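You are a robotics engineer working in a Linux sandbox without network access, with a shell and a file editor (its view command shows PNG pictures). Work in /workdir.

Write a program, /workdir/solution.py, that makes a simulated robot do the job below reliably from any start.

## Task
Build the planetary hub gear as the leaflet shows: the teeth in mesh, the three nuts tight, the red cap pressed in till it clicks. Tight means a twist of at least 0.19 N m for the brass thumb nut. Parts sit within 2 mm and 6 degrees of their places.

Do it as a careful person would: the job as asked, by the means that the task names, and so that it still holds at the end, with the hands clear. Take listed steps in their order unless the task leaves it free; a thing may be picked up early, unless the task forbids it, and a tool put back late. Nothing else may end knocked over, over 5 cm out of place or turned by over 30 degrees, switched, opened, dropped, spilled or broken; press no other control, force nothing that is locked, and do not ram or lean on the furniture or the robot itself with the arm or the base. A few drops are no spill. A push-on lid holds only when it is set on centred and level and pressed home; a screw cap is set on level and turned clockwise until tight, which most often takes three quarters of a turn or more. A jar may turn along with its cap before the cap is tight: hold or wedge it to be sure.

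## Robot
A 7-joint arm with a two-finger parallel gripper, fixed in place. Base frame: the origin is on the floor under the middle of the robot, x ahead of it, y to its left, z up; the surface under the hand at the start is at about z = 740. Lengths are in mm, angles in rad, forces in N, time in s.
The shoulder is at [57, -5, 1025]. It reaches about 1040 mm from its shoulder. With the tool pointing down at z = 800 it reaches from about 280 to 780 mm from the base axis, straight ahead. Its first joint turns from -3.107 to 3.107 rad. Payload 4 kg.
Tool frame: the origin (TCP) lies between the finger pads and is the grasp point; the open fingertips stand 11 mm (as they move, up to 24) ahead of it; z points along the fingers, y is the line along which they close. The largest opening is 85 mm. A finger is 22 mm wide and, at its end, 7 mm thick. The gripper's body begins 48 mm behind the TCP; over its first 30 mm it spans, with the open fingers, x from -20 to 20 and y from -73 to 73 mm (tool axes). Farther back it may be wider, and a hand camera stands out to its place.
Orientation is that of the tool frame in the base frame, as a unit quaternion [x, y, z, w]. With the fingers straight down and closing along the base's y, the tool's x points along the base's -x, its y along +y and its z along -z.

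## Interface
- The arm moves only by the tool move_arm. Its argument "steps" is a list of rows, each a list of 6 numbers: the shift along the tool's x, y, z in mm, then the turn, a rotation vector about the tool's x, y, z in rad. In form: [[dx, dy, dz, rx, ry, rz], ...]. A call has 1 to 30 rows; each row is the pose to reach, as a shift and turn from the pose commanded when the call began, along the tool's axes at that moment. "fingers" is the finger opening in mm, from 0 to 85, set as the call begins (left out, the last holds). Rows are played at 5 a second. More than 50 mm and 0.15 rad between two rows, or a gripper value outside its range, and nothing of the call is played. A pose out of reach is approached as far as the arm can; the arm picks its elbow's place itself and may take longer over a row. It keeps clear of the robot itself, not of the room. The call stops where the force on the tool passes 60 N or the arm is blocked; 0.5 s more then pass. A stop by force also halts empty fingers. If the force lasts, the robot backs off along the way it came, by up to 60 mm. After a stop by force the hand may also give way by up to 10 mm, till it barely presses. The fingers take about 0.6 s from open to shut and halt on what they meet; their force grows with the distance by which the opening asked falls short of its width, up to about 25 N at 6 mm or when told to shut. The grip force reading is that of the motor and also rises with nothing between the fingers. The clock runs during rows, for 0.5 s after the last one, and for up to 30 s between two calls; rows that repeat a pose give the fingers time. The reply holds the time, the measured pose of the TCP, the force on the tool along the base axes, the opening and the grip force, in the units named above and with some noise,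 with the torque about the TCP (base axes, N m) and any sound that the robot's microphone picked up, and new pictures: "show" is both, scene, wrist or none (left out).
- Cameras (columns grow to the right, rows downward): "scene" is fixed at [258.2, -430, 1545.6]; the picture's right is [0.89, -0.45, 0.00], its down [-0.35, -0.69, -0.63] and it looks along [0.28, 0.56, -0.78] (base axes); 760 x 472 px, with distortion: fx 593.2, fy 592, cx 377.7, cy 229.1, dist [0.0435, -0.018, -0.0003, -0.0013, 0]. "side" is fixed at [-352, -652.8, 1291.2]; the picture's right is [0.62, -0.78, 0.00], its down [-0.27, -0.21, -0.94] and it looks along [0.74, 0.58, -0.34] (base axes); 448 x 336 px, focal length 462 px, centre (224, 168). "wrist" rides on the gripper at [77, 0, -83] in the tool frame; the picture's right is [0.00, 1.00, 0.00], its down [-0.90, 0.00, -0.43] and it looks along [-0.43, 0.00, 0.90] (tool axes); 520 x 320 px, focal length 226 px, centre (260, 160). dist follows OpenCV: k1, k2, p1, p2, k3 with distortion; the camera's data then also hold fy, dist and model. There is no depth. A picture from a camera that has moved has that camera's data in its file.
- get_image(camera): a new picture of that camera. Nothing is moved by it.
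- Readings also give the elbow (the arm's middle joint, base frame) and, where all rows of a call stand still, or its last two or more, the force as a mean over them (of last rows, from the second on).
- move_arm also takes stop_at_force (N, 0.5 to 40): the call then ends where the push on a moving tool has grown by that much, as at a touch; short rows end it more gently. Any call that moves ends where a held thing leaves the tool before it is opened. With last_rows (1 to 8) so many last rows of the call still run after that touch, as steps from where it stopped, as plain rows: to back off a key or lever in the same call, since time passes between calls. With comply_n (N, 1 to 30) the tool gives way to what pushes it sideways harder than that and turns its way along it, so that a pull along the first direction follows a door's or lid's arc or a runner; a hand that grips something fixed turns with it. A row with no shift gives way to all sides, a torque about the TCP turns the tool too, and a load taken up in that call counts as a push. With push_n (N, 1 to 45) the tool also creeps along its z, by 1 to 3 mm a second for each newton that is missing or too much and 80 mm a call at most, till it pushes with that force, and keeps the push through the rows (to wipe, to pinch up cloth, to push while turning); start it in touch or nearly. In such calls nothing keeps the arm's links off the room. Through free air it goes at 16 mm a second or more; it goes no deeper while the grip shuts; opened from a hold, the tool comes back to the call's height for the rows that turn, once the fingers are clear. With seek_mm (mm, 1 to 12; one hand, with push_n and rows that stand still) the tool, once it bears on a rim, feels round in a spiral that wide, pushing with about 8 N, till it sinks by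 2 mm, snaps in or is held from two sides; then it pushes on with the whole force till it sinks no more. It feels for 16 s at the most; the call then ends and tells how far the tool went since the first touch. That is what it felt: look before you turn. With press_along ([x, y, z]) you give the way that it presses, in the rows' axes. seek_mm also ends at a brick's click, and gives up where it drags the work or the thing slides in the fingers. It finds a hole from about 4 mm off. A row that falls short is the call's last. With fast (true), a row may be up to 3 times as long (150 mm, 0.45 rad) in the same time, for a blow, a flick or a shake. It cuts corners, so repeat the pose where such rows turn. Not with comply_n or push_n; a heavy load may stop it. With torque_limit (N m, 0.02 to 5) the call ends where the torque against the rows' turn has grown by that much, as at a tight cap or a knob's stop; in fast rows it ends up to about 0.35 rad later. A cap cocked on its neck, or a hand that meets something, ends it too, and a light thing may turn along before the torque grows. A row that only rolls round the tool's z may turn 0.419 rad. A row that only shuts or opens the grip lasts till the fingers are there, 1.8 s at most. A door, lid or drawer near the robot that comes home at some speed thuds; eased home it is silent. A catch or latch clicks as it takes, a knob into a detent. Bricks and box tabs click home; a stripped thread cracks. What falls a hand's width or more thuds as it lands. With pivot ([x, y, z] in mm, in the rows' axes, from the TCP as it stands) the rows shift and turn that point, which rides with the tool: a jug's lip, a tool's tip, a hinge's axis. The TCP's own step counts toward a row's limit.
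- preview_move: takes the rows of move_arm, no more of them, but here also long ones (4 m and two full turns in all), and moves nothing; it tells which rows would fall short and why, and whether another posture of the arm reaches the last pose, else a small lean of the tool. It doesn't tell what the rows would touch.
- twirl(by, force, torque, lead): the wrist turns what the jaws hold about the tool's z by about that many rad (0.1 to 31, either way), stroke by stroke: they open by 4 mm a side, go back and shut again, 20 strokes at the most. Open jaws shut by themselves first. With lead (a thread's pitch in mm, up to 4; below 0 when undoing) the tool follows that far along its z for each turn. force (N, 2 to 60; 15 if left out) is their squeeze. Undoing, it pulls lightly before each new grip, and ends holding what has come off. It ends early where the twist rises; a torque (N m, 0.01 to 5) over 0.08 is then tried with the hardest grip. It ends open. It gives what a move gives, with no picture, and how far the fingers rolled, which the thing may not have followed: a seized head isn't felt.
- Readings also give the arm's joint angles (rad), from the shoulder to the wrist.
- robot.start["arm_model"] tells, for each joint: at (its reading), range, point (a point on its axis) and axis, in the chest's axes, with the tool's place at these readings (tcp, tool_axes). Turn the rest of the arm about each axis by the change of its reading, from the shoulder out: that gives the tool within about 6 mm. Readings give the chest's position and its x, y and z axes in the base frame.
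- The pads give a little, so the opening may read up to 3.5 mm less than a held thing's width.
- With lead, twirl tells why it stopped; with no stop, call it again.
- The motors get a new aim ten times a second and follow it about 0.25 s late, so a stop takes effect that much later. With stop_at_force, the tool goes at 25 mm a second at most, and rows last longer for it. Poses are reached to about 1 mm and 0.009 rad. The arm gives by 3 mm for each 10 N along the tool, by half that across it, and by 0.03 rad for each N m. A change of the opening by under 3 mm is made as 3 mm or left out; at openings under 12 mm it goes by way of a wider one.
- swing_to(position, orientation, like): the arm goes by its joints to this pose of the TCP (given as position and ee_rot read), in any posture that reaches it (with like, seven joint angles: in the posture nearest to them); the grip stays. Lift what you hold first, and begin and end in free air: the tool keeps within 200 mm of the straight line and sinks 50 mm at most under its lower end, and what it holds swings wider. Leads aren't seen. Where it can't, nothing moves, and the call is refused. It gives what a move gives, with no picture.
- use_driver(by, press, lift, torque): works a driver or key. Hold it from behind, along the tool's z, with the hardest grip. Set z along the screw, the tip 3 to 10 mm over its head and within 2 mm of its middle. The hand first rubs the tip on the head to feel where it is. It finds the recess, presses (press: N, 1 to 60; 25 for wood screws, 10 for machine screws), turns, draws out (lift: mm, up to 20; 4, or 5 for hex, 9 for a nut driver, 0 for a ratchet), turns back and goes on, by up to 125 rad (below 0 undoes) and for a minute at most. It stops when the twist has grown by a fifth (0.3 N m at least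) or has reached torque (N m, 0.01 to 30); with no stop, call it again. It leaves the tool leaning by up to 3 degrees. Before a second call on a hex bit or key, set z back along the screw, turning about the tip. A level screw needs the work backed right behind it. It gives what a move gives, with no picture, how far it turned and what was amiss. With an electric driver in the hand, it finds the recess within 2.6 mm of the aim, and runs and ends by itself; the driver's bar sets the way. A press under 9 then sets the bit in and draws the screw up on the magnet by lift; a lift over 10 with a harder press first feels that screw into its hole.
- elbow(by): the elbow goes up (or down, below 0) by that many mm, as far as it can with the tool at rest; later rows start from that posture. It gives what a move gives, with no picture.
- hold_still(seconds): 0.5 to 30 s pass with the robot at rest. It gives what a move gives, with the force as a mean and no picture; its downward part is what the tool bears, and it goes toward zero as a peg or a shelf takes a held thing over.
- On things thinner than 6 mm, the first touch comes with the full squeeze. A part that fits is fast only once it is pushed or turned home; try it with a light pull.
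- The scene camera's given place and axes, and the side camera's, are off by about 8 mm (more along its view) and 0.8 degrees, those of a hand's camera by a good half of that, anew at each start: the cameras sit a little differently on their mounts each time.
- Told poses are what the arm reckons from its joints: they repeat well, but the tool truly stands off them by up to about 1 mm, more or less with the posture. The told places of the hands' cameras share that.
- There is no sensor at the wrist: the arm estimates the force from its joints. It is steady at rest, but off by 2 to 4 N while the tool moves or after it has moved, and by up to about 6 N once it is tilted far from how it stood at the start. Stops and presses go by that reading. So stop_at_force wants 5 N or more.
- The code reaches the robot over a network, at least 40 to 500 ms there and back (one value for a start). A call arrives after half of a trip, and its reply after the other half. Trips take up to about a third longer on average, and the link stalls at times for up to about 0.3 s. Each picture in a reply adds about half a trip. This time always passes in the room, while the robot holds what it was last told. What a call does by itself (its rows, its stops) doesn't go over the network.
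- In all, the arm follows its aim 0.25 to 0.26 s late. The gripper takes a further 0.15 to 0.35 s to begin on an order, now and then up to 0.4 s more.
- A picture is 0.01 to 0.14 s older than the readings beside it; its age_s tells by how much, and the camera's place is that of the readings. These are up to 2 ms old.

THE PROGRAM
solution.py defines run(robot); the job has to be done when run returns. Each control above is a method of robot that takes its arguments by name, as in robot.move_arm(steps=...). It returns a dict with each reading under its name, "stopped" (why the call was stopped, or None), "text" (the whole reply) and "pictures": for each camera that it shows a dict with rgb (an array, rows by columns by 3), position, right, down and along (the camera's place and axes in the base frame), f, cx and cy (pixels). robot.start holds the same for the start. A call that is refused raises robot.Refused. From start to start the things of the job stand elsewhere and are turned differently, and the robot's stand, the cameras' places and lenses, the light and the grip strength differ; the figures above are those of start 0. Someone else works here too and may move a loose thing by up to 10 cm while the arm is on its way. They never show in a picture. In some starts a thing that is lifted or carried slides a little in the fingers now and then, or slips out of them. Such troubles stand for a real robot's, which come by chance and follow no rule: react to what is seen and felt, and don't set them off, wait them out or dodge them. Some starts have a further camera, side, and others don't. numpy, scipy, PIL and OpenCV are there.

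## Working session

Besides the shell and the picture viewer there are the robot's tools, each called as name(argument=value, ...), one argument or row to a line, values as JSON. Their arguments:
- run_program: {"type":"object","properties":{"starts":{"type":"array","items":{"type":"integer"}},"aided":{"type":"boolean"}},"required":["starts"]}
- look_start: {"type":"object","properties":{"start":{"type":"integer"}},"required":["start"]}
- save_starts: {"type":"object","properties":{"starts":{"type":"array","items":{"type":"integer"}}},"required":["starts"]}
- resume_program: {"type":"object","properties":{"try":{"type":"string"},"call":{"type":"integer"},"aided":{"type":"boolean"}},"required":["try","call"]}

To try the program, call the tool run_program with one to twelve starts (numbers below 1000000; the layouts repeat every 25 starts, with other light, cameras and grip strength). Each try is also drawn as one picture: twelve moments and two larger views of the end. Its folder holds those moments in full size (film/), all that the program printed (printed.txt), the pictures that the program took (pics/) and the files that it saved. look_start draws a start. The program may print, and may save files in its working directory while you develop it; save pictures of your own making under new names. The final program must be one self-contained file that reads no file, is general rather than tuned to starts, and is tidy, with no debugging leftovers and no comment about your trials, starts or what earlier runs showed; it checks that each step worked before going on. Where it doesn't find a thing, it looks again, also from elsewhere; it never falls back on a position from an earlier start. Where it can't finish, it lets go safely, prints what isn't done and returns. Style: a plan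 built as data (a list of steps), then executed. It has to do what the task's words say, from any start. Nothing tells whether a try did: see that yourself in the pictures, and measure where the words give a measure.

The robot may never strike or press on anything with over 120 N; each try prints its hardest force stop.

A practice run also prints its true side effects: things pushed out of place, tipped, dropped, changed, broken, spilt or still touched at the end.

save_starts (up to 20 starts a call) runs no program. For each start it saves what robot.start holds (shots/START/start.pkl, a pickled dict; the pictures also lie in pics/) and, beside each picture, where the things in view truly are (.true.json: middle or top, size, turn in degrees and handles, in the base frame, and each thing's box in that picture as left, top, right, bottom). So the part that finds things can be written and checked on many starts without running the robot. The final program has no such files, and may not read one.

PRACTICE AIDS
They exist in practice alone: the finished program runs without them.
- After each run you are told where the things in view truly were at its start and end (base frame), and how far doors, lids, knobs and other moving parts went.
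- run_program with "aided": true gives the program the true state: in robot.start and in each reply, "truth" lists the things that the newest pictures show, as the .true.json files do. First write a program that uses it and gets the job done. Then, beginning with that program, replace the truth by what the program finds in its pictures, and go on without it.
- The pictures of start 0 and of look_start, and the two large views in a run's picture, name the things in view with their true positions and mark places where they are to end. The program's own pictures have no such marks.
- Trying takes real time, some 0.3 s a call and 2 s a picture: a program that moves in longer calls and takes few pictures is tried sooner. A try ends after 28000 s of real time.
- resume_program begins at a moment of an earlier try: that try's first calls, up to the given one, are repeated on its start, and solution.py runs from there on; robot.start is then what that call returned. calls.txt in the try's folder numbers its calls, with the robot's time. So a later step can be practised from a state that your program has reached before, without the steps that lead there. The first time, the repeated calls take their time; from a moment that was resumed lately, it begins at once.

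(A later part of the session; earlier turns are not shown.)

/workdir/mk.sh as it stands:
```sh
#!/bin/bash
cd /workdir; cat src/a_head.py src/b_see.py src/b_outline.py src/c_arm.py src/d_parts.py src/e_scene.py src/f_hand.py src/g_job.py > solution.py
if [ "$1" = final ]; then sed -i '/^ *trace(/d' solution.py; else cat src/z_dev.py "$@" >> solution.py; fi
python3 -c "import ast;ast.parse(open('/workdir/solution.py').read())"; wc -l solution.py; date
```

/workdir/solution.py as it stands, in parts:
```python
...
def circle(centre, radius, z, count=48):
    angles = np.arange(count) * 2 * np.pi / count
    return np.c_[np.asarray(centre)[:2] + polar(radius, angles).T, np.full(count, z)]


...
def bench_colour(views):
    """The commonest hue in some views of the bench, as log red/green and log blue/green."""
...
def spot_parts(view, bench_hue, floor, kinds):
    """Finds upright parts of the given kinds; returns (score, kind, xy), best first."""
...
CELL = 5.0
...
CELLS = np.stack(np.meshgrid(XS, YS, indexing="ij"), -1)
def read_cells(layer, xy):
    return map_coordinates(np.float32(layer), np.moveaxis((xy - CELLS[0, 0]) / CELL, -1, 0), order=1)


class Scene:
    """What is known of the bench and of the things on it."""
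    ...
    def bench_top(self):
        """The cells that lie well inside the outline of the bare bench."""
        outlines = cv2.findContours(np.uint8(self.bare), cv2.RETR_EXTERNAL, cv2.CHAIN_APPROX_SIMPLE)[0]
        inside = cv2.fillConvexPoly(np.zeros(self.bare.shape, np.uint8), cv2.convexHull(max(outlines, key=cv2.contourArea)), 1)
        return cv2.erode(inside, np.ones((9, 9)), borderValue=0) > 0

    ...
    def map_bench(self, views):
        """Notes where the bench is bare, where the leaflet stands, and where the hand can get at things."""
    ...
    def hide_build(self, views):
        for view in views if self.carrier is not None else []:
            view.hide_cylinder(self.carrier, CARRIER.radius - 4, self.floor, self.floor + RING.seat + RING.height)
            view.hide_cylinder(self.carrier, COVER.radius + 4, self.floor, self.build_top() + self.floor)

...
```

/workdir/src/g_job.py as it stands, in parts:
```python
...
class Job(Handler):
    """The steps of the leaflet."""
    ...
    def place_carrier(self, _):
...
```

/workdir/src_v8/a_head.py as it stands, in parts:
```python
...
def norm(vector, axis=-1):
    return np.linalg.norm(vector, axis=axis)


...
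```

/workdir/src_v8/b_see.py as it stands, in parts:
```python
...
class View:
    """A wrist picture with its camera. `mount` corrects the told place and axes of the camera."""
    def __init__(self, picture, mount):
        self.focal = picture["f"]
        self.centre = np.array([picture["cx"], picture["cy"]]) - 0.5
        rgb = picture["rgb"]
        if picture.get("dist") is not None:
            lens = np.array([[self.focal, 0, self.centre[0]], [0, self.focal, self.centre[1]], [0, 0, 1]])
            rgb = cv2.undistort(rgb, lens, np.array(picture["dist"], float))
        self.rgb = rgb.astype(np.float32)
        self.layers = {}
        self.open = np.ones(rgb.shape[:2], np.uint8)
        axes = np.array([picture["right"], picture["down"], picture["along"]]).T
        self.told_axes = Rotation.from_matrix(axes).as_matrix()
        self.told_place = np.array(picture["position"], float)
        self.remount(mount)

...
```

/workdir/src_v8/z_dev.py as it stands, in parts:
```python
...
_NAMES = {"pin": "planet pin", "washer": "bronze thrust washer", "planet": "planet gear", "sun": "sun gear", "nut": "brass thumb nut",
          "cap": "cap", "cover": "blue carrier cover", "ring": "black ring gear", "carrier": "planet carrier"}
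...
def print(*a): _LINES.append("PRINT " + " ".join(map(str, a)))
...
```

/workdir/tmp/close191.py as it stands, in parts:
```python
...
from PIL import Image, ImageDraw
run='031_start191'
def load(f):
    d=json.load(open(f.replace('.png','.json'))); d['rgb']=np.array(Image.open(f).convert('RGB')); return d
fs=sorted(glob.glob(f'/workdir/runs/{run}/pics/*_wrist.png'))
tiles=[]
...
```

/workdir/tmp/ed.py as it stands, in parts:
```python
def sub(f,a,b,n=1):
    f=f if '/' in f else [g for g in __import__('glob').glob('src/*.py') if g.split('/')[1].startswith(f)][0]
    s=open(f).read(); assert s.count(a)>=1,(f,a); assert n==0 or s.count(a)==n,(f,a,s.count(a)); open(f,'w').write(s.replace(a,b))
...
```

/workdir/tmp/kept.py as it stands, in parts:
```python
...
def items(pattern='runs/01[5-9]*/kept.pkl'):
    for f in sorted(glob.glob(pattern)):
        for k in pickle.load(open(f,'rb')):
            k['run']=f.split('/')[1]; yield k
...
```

View /workdir/tmp/close191.png

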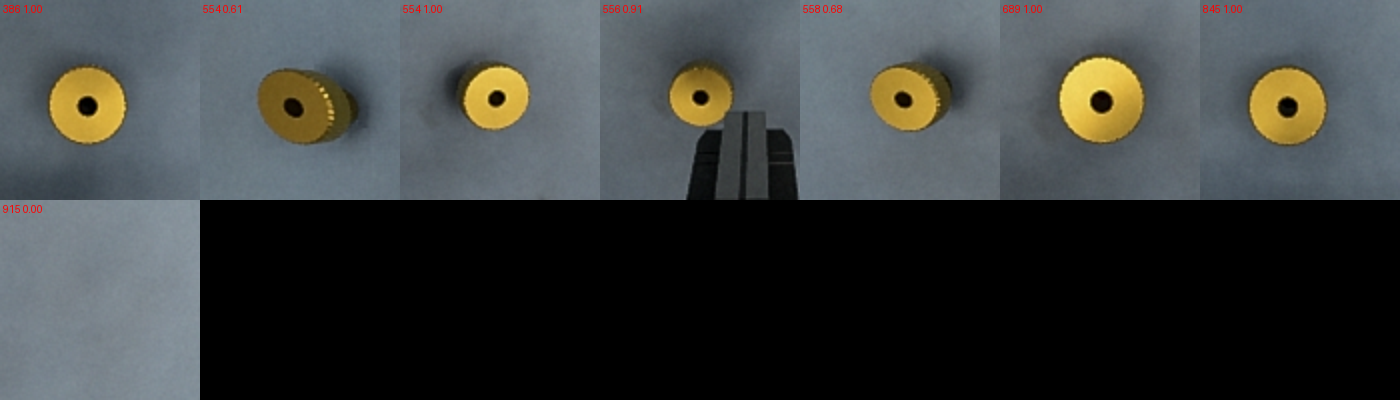

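```bash
cd /workdir && sed -n '/^def leaflet_mask/,/^LOOKS/p' src/b_see.py | head -60; sed -n '/^def bench_colour/,/^def colour_layers/p' src/b_see.py; cat > tmp/map191.py <<'E'
import sys,json,glob,numpy as np,cv2
sys.path.insert(0,'/workdir')
import solution as S
from PIL import Image, ImageDraw
run='031_start191'
def load(f):
    d=json.load(open(f.replace('.png','.json'))); d['rgb']=np.array(Image.open(f).convert('RGB')); return d
fs=sorted(glob.glob(f'/workdir/runs/{run}/pics/*_wrist.png'))[1:]
sv=[(f,d) for f,d in ((f,load(f)) for f in fs) if abs(d['position'][2]-1070)<15]
tiles=[]
for k in range(0,len(sv),9):
    sc=S.Scene(); views=[S.View(d,np.zeros(6)) for f,d in sv[k:k+9]]
    if k: sc.carrier=np.array([543,114,0.3]); sc.built=[('ring',0),('cover',0),('nut',0)] if k>9 else [('ring',0)]
    sc.hide_build(views); sc.map_bench(views)
    print(sv[k][0][-13:-10],sc.hue.round(3),[S.read_cells(sc.usable,np.array([xy],float))[0] for xy in ([780,-228],[647,-361])],len(sc.leaflet))
    im=np.zeros((*sc.bare.shape,3),np.uint8); im[...,1]=sc.bare*120; im[...,2]=sc.usable*120
    for x,y,_,_ in sc.leaflet: cv2.circle(im,(int((y+450)/5),int((x-150)/5)),1,(255,0,0),-1)
    tiles.append(np.ascontiguousarray(im[::-1,::-1]))
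tiles+= [tiles[0]*0]*(8-len(tiles))
Image.fromarray(np.vstack([np.hstack(tiles[:4]),np.hstack(tiles[4:8])])).save('/workdir/tmp/map191.png')
E
python3 tmp/map191.py
```

```text
def leaflet_mask(view, layers, floor):
    """The part of the picture that the leaflet covers: a cream patch far wider than the pin block."""
    mask = np.zeros_like(view.open)
    for hull in cream_patches(view, layers):
        if min(cv2.minAreaRect(np.float32(view.on_plane(hull * 1.0, floor)))[1]) > 95:
            cv2.fillConvexPoly(mask, hull, 1)
    return mask


def spot_pin_block(view, layers, floor):
    """The three sockets of the pin block as (score, xy), if all of the block shows."""
    for hull in cream_patches(view, layers):
        corners = cv2.boxPoints(cv2.minAreaRect(np.float32(view.on_plane(hull * 1.0, floor + 14))))
        short, long = sorted((corners[1] - corners[0], corners[2] - corners[1]), key=norm)
        misfit = abs(norm(long) - BLOCK_LENGTH) + abs(norm(short) - BLOCK_WIDTH)
        if misfit < 22:
            yield from ((2 - misfit / 22, corners.mean(0) + k * PIN_PITCH * long / norm(long)) for k in (-1, 0, 1))


# What each upright part looks like, as tests on circles (radius, height) round its axis.
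# A test wants the mean of a layer on the first circle, less that on the second, to reach a value.
LOOKS = {
def bench_colour(views):
    """The commonest hue in some views of the bench, as log red/green and log blue/green."""
    logs = np.log(np.concatenate([cv2.blur(v.rgb, (5, 5))[v.open > 0][::7] for v in views]) + 4)
    hues = logs[:, [0, 2]] - logs[:, [1]]
    hue = np.median(hues, 0)
    for radius in (0.15, 0.08, 0.05):
        hue = np.median(hues[norm(hues - hue) < radius], 0)
    return hue


def colour_layers(view, bench_hue):
006 [-0.118  0.078] [np.float32(0.0), np.float32(0.0)] 211
242 [-0.119  0.08 ] [np.float32(0.0), np.float32(0.0)] 186
461 [-0.119  0.08 ] [np.float32(0.0), np.float32(0.0)] 191
536 [-0.118  0.078] [np.float32(0.0), np.float32(0.0)] 227
597 [-0.119  0.079] [np.float32(0.0), np.float32(0.0)] 184
671 [-0.118  0.078] [np.float32(0.0), np.float32(1.0)] 192
753 [-0.119  0.08 ] [np.float32(0.0), np.float32(0.0)] 185
827 [-0.118  0.078] [np.float32(0.0), np.float32(1.0)] 192
```

View /workdir/tmp/map191.png

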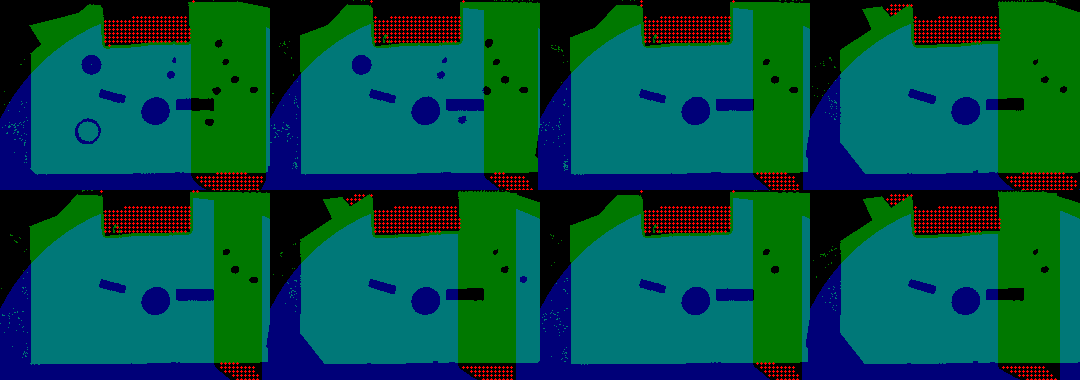

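```bash
cd /workdir && cat > tmp/leafall.py <<'E'
import sys,json,glob,os,numpy as np,cv2
sys.path.insert(0,'/workdir')
import solution as S
from PIL import Image, ImageDraw
def load(f,rgb=True):
    d=json.load(open(f.replace('.png','.json')))
    if rgb: d['rgb']=np.array(Image.open(f).convert('RGB'))
    return d
tiles=[]
for run in sorted(glob.glob('/workdir/runs/0[23]*_start*')):
    if int(os.path.basename(run)[:3])<24: continue
    fs=sorted(glob.glob(run+'/pics/*_wrist.png'))[1:10]
    if len(fs)<9 or any(abs(load(f,0)['position'][2]-1070)>15 for f in fs): continue
    sc=S.Scene(); views=[S.View(load(f),np.zeros(6)) for f in fs]
    sc.map_bench(views)
    near=(sc.leaflet[:,0]<600).sum()
    blocked=(sc.bare&~sc.usable&(S.CELLS[...,0]<780)&(abs(S.CELLS[...,1]-150)<550)).sum()
    if near or blocked>100: print(os.path.basename(run),len(sc.leaflet),near,blocked)
    im=np.zeros((*sc.bare.shape,3),np.uint8); im[...,1]=sc.bare*120; im[...,2]=sc.usable*120
    for x,y,_,_ in sc.leaflet: cv2.circle(im,(int((y+450)/5),int((x-150)/5)),1,(255,0,0),-1)
    im=cv2.resize(np.ascontiguousarray(im[::-1,::-1]),(162,114),interpolation=cv2.INTER_AREA)
    cv2.putText(im,os.path.basename(run).split('start')[1],(2,110),0,0.4,(255,255,255)); tiles.append(im)
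print(len(tiles))
tiles+=[tiles[0]*0]*(-len(tiles)%10)
Image.fromarray(np.vstack([np.hstack(tiles[i:i+10]) for i in range(0,len(tiles),10)])).save('/workdir/tmp/leafall.png')
E
time python3 tmp/leafall.py; python3 -c "
from PIL import Image
M=Image.new('RGB',(1040,320))
for i,n in enumerate(['008','011']): M.paste(Image.open(f'runs/031_start191/pics/{n}_wrist.png'),(520*i,0))
M.save('tmp/floor191.png')"
```

```text
024_start105 178 0 146
030_start178 212 32 6213
030_start179 203 31 3142
031_start191 211 67 6939
78
real	0m25.227s
user	0m23.380s
sys	0m0.726s
```

View /workdir/tmp/floor191.png

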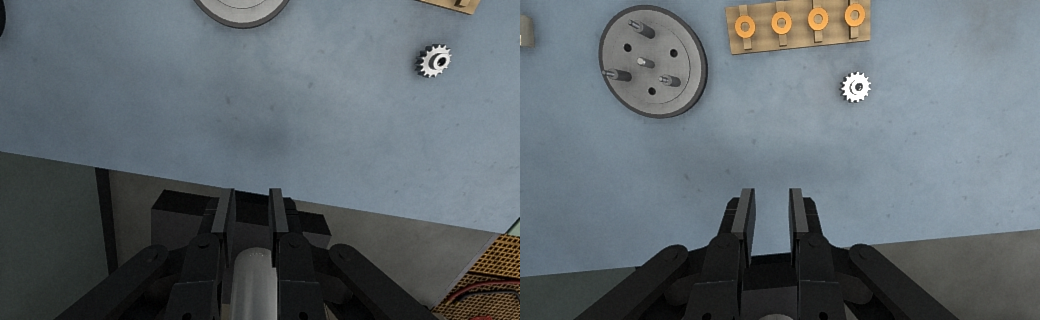

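View /workdir/tmp/leafall.png

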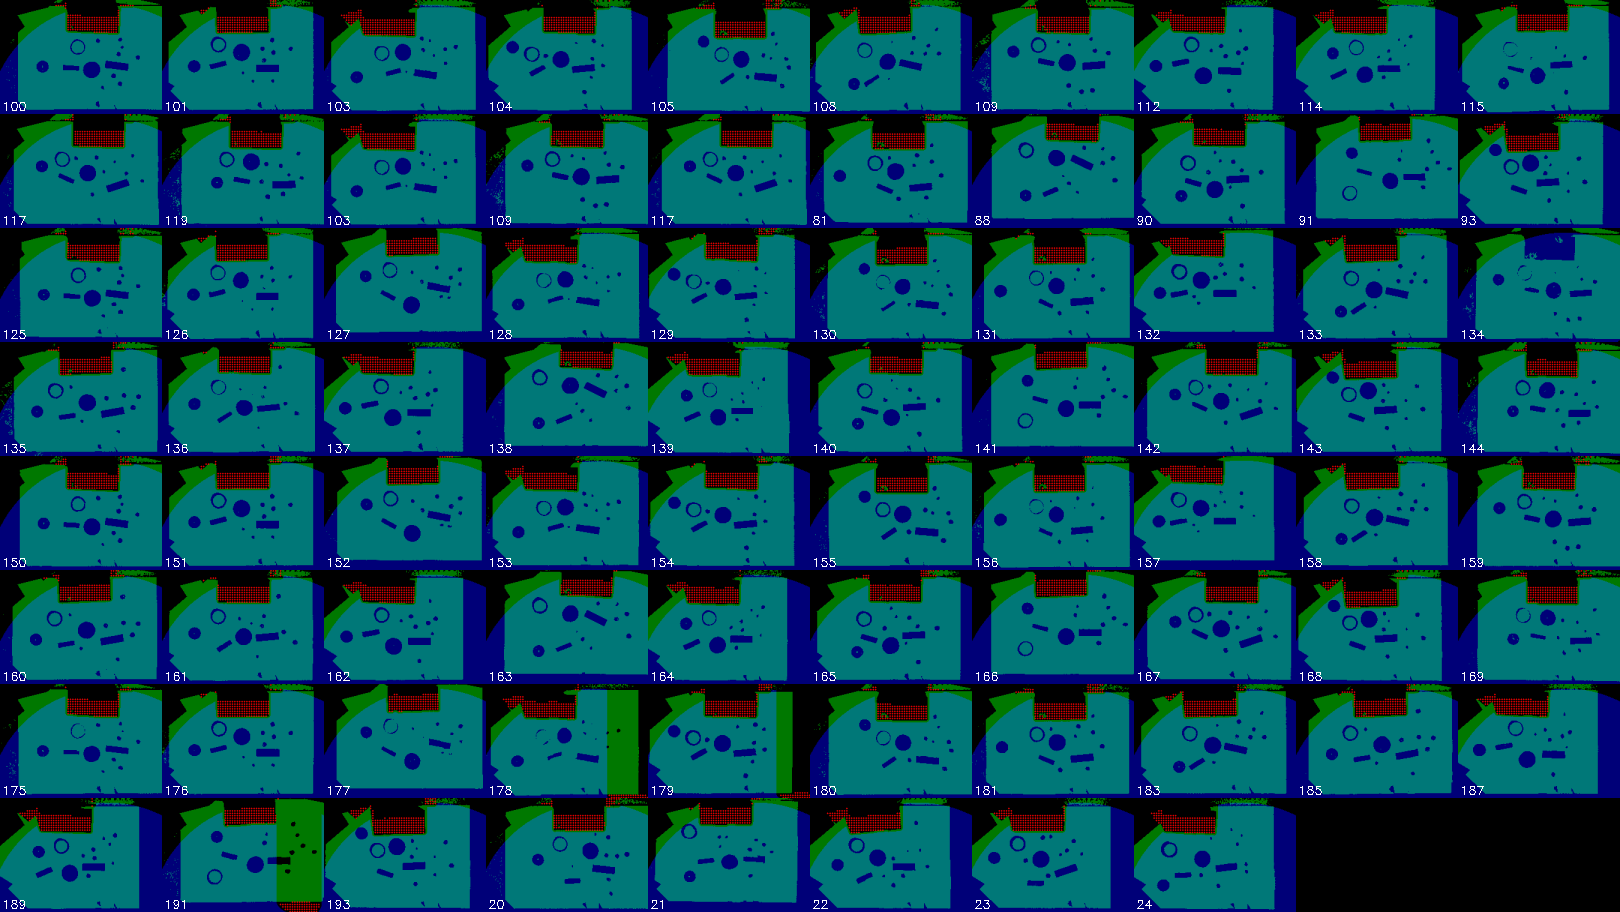

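```bash
cd /workdir && cp solution.py solution_final_v8.py && cat tmp/ed.py && PYTHONPATH=$PYTHONPATH:tmp python3 - <<'E'
from ed import sub
sub('e_','''        leaflet &= ~bare
        hidden''','''        self.bare = bare
        # Whatever its colour, the leaflet covers more of the bench than any part, and bare bench lies before it.
        wide = cv2.blur(np.float32(self.bench_top() & ~bare), LEAFLET_CELLS[::-1]) > 0.9
        leaflet |= cv2.dilate(np.uint8(wide), np.ones(LEAFLET_CELLS)) > 0
        leaflet &= ~bare & (CELL * np.cumsum(bare, 0) > 150)
        hidden''')
sub('e_','''        self.bare, self.leaflet = bare, columns''','''        self.leaflet = columns''')
sub('e_','''indexing="ij"), -1)
''','''indexing="ij"), -1)
LEAFLET_CELLS = (21, 49)    # the least that the leaflet covers, along x and y
''')
E
./mk.sh final && cp tmp/leafall.png tmp/leafall_old.png && python3 tmp/leafall.py && python3 tmp/map191.py
```

```text
def sub(f,a,b,n=1):
    f=f if '/' in f else [g for g in __import__('glob').glob('src/*.py') if g.split('/')[1].startswith(f)][0]
    s=open(f).read(); assert s.count(a)>=1,(f,a); assert n==0 or s.count(a)==n,(f,a,s.count(a)); open(f,'w').write(s.replace(a,b))
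def between(f,a,b,new):
    f=f if '/' in f else [g for g in __import__('glob').glob('src/*.py') if g.split('/')[1].startswith(f)][0]
    s=open(f).read(); i=s.index(a); j=s.index(b,i) if b else len(s); open(f,'w').write(s[:i]+new+s[j:])
1917 solution.py
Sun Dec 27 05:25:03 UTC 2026
024_start105 178 0 150
78
006 [-0.118  0.078] [np.float32(1.0), np.float32(1.0)] 149
242 [-0.119  0.08 ] [np.float32(1.0), np.float32(1.0)] 150
461 [-0.119  0.08 ] [np.float32(1.0), np.float32(1.0)] 151
536 [-0.118  0.078] [np.float32(1.0), np.float32(1.0)] 154
597 [-0.119  0.079] [np.float32(1.0), np.float32(1.0)] 150
671 [-0.118  0.078] [np.float32(1.0), np.float32(1.0)] 152
753 [-0.119  0.08 ] [np.float32(1.0), np.float32(1.0)] 150
827 [-0.118  0.078] [np.float32(1.0), np.float32(1.0)] 155
```

View /workdir/tmp/leafall.png

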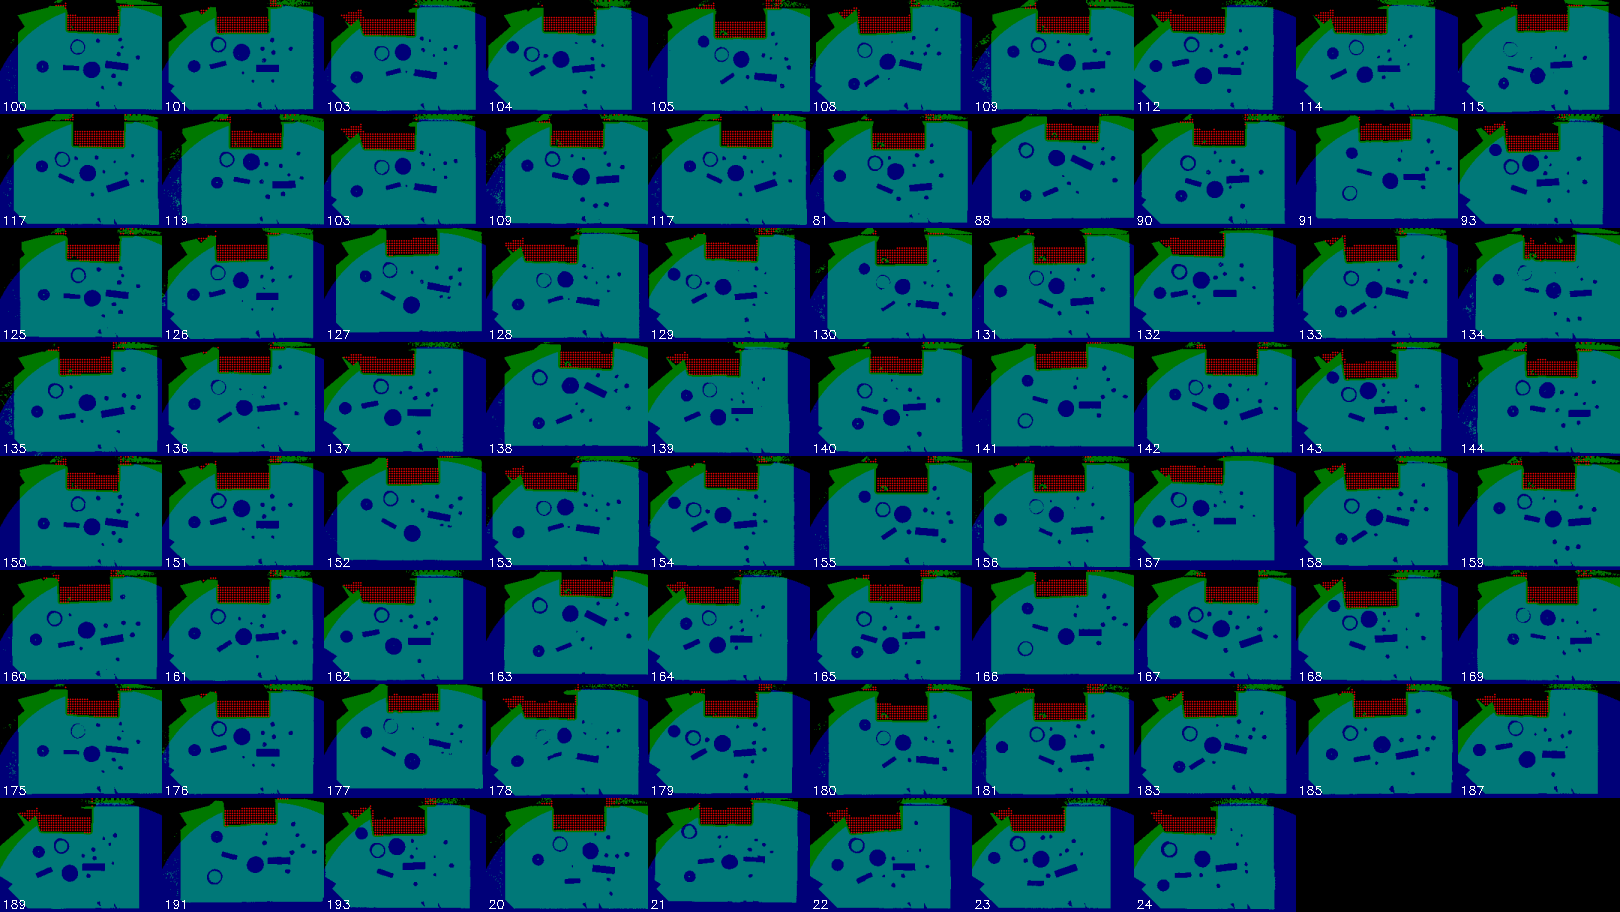

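```bash
cd /workdir && cat src/z_dev.py | head -90; sed -n '/def place_carrier/,/def find_carrier_again/p' src/g_job.py | head -90
```

```text
# ---- development harness
import pickle as _pk, traceback as _tb, copy as _cp, time as _tm
_LOG, _LINES, _run, _N, _JOB, _STATES, _RESUME, _T, _KEPT, _HOOKS = [], [], run, [0], [], {}, [], [0.0], [], []
_NAMES = {"pin": "planet pin", "washer": "bronze thrust washer", "planet": "planet gear", "sun": "sun gear", "nut": "brass thumb nut",
          "cap": "cap", "cover": "blue carrier cover", "ring": "black ring gear", "carrier": "planet carrier"}
np.set_printoptions(suppress=True, linewidth=200)
def _truth(job, name, xy):
    t = [x for x in job.arm.reply.get("truth", []) if x["name"].endswith(_NAMES[name])]
    t = min(t, key=lambda x: norm(np.array(x["centre"][:2]) - xy[:2])) if t else None
    return t and ((np.array(t["centre"]) - [0, 0, 740]).tolist(), t.get("tilt"), t.get("yaw"))
def _plain(views): return [dict(rgb=np.uint8(v.rgb), open=v.open, place=v.place, axes=v.axes, focal=v.focal, centre=v.centre) for v in views]
def _keep(job, thing, views, solids, middle, before=()):
    t = _truth(job, thing.name, middle)
    _KEPT.append(dict(name=thing.name, near=thing.xy, solids=solids, floor=job.floor, hue=job.hue, truth=t, call=_N[0], mount=job.arm.mount,
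                      carrier=job.carrier, views=_plain(views), before=_plain(before)))
    return t
def trace(*a):
    if a[0] == "JOB":
        job = a[1]; _JOB[:] = a[1:]
        if _RESUME:
            st = _pk.loads(_RESUME[0]); job.arm.mount = st.pop("mount"); del a[2][:len(a[2]) - st.pop("left")]
            st["things"] = [Thing(**t) for t in st["things"]]; st["failed_grips"] = [Pose(**p) for p in st["failed_grips"]]
            job.__dict__.update(st)
        return
    if a[0] == "STEP" and _JOB:
        job = _JOB[0]
        st = {k: v for k, v in job.__dict__.items() if k not in ("arm", "held", "build_pictures")}
        st["things"] = [dict(t.__dict__) for t in job.things]; st["failed_grips"] = [dict(p.__dict__) for p in job.failed_grips]
        st["mount"], st["left"] = job.arm.mount, len(_JOB[1])
        _STATES[_N[0]] = _pk.dumps(st)
        a = a + ("t", _T[0], "cpu", round(_tm.process_time(), 1))
    line = f"[{_N[0]}] " + " ".join(str(x) for x in a).replace("\n", " | ")
    _LINES.append(line); _LOG.append(("trace", line, None))
class _Spy:
    def __init__(s, r): s._r = r
    def call(s, k, **kw):
        rep = getattr(s._r, k)(**kw); _N[0] += 1; _T[0] = rep.get("t", _T[0])
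        _LOG.append((k, {a: (b if a != "steps" else (len(b), b[-1])) for a, b in kw.items()}, rep))
        if rep.get("heard"): trace("SOUND", rep["heard"])
        if rep.get("stopped") and ("left the tool" in rep["stopped"] or not {"stop_at_force", "torque_limit"} & set(kw)): trace("STOPPED", rep["stopped"][:150], rep["position"])
        return rep
    def __getattr__(s, k):
        v = getattr(s._r, k)
        if k in ("start", "Refused") or not callable(v): return v
        def f(**kw):
            for hook in _HOOKS:
                rep = hook(s, k, kw)
                if rep: return rep
            return s.call(k, **kw)
        return f
def print(*a): _LINES.append("PRINT " + " ".join(map(str, a)))
def run(robot):
    import builtins
    try:
        _run(_Spy(robot))
    except Exception:
        trace("CRASH", _tb.format_exc()[-900:])
    finally:
        _pk.dump(_LOG, open("log.pkl", "wb")); _pk.dump(_STATES, open("states.pkl", "wb")); _pk.dump(_KEPT, open("kept.pkl", "wb"))
        open("trace.txt", "w").write("\n".join(_LINES) + "\n")
        builtins.print([l[:60] for l in _LINES if "STEP" in l][-1:], sum("TROUBLE" in l for l in _LINES), "troubles", _LINES[-1][:80])
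    def place_carrier(self, _):
        self.carrier, self.things, self.stands = None, [], []
        views = self.survey()
        self.take_stock(views, ["carrier"])
        if not self.things:
            raise Trouble("the carrier was not found")
        xy = max(self.things, key=lambda t: t.score).xy
        self.things = []
        self.calibrate(xy)
        for view in views:
            view.remount(self.arm.mount)
        self.hide_build(views)
        self.map_bench(views)
        self.take_stock(views, self.wanted_names())
        self.draw_carrier_in()

    def fit_ring(self, _):
        self.pick("ring")
        yaw = self.work_yaw(self.seat("ring"), RING.seat, 6)
        self.look_at_build(self.seat("ring"), yaw, 75)
        self.lower_in(self.seat("ring"), yaw, FLOOR_Z + 4, RING.seat, 2.5)      # the inner finger lands on the carrier first
        self.confirm(self.let_go(RING.seat), 0)

    def fit_pin(self, index):
        self.pick("pin")
        yaw = self.work_yaw(self.seat("pin", index), PIN.seat, 6)
        self.look_at_build(self.seat("pin", index), yaw)
        self.lower_in(self.seat("pin", index), yaw, FLOOR_Z, PIN.seat, 3.0)
        self.confirm(self.let_go(PIN.seat), index)

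    def fit_washer(self, index):
        enter = PIN.seat + PIN.height if index < 3 else POST_Z
        self.pick("washer")
        yaw = self.work_yaw(self.seat("washer", index), enter - 10, 4, self.arm.pose.yaw)
        self.look_at_build(self.seat("washer", index), yaw)
        self.lower_in(self.seat("washer", index), yaw, enter + 1, enter - 10, 3.0)
        self.confirm(self.let_go(WASHER.seat, 4), index)

    def fit_planet(self, index):
        self.pick("planet")
        yaw = self.work_yaw(self.seat("planet", index), PLANET.seat, 6)
        view = self.look_at_build(self.seat("planet", index), yaw, 45)
        out, phase = self.carrier[2] + index * THIRD, RING.phase(view, self.carrier, self.floor + RING.seat)[0]
        tooth = out + (wrap(phase - out, 2 * np.pi / RING.teeth) * RING.teeth + np.pi) / PLANET.teeth
        trace("ringphase", np.degrees(phase).round(2))
        yaw += wrap(tooth - self.held.turn - yaw, 2 * np.pi / PLANET.teeth)
        height = self.lower_in(self.seat("planet", index), yaw, PIN.seat + PIN.height + 1, PLANET.seat)
        self.confirm(self.let_go(height), index)

    def sun_tooth(self, view):
        """The angle at which a tooth of the sun meshes with the planets, and how far each of them wants it from there."""
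        teeth, weights = [], []
        for k in range(3):
            out = self.carrier[2] + k * THIRD
            phase, clear = PLANET.phase(view, self.seat("planet", k), self.floor + PLANET.seat)
            teeth.append(out + (np.pi - wrap(phase - out - np.pi, 2 * np.pi / PLANET.teeth) * PLANET.teeth) / SUN.teeth)
            weights.append(clear ** 2)
        tooth = np.angle(np.dot(weights, np.exp(1j * SUN.teeth * np.array(teeth)))) / SUN.teeth
        trace("sunphase", np.degrees(tooth).round(1), np.degrees(wrap(np.array(teeth) - tooth, np.pi / 6)).round(1), np.sqrt(weights).round(2))
        return tooth, wrap(np.array(teeth) - tooth, 2 * np.pi / SUN.teeth)

    def line_up_planets(self):
        """Turns planets within their play until all three leave the same gaps for the sun."""
        arm = self.arm
        for _ in range(3):
            _, offsets = self.sun_tooth(self.look_at_build(self.seat("sun"), self.work_yaw(self.seat("sun"), STUD_Z), 30))
            if np.ptp(offsets) < 0.075:
                return
            offsets -= np.median(offsets)
            index = int(abs(offsets).argmax())
            xy, tips = self.seat("planet", index), PLANET.seat + PLANET.grip_z + 1
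            grip = Pose(np.r_[xy, self.floor + tips + tip_length(PLANET.width)], self.work_yaw(xy, tips, PLANET.width + 7))
            self.travel(grip.shifted(16 * UP), fingers=PLANET.width + 7)
            arm.feel(grip.place[2], 8.0, 3.0)
            arm.stay(fingers=PLANET.width - 3)
            arm.roll(offsets[index] * SUN.teeth / PLANET.teeth, step=0.03)
            arm.stay(fingers=PLANET.width + 7)

    def fit_sun(self, _):
        if not any(t.name == "sun" and t.base > 0 for t in self.things):
            self.line_up_planets()
        self.pick("sun")
        yaw = self.work_yaw(self.seat("sun"), SUN.seat, 4)
        tooth, _ = self.sun_tooth(self.look_at_build(self.seat("sun"), yaw, 45))
        yaw = self.work_yaw(self.seat("sun"), SUN.seat, 4, tooth - self.held.turn, 2 * np.pi / SUN.teeth)
        height = self.lower_in(self.seat("sun"), yaw, POST_Z + 3, SUN.seat)
        self.confirm(self.let_go(height, 4), 0)

    def cover_turn(self):
        """The held cover's turn from the hand's yaw. It is looked at anew, as it may swivel between the fingers."""
```

```bash
cd /workdir && cat > tmp/leaflater.py <<'E'
import sys,json,glob,os,numpy as np,cv2
sys.path.insert(0,'/workdir')
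import solution as S
from PIL import Image
def load(f,rgb=True):
    d=json.load(open(f.replace('.png','.json')))
    if rgb: d['rgb']=np.array(Image.open(f).convert('RGB'))
    return d
n=0;worst=0
for run in sorted(glob.glob('/workdir/runs/0[23]*_start*')):
    if int(os.path.basename(run)[:3])<24: continue
    fs=sorted(glob.glob(run+'/pics/*_wrist.png'),key=lambda f:int(os.path.basename(f).split('_')[0]))[1:]
    fs=[f for f in fs if abs(load(f,0)['position'][2]-1070)<8]
    if len(fs)<9 or len(fs)%9: continue
    v0=[S.View(load(f),np.zeros(6)) for f in fs[:9]]; hue=S.bench_colour(v0)
    car=max((r for v in v0 for r in S.spot_parts(v,hue,740.,['carrier'])),key=lambda r:r[0],default=None)
    if car is None: print('nocar',run); continue
    for k in range(0,len(fs),9):
        sc=S.Scene(); views=[S.View(load(f),np.zeros(6)) for f in fs[k:k+9]]
        sc.carrier=np.r_[car[2],0.]; sc.built=[('ring',0),('cover',0),('nut',0),('nut',1),('nut',2)]
        sc.hide_build(views); sc.map_bench(views); n+=1
        w=cv2.blur(np.float32(sc.bench_top()&~sc.bare),S.LEAFLET_CELLS[::-1])
        front=w[S.CELLS[...,0]<720].max(); worst=max(worst,front)
        if front>0.75 or sc.leaflet[:,0].min()<770: print(os.path.basename(run),k,round(float(front),2),sc.leaflet[:,0].min())
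print(n,worst)
E
time python3 tmp/leaflater.py
```

```text
110 0.7259475
real	2m5.268s
user	1m54.388s
sys	0m7.343s
```

```bash
cd /workdir && cat > tmp/probe.py <<'E'

def _probe(robot):
    import builtins
    job = Job(robot); job.draw_carrier_in = lambda: None
    T = {}
    look = job.arm.look
    def spy(*a, **k):
        v = look(*a, **k)
        for t in job.arm.reply.get("truth", []): T[t["name"], tuple(np.round(t["centre"][:2], -1))] = t
        return v
    job.arm.look = spy
    notes = []
    for attempt in range(3):
        try:
            job.place_carrier(0); break
        except Trouble as e: notes.append(str(e))
    for name, long in _NAMES.items():
        true = [np.array(t["centre"][:2]) for t in T.values() if t["name"].endswith(long)]
        mine = [job.carrier[:2]] if name == "carrier" else [t.xy for t in job.things if t.name == name]
        notes += [f"MISS {name}@{p.round()}" for p in true if not any(norm(p - m) < 10 for m in mine)]
        notes += [f"FALSE {name}@{m.round()}" for m in mine if not any(norm(p - m) < 10 for p in true)]
    builtins.print("hue", job.hue.round(2), "leaflet", len(job.leaflet), job.leaflet[:, 0].min(initial=9999), len(job.things), notes)
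_run = _probe
E
./mk.sh tmp/probe.py
```

```text
2031 solution.py
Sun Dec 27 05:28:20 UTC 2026
```

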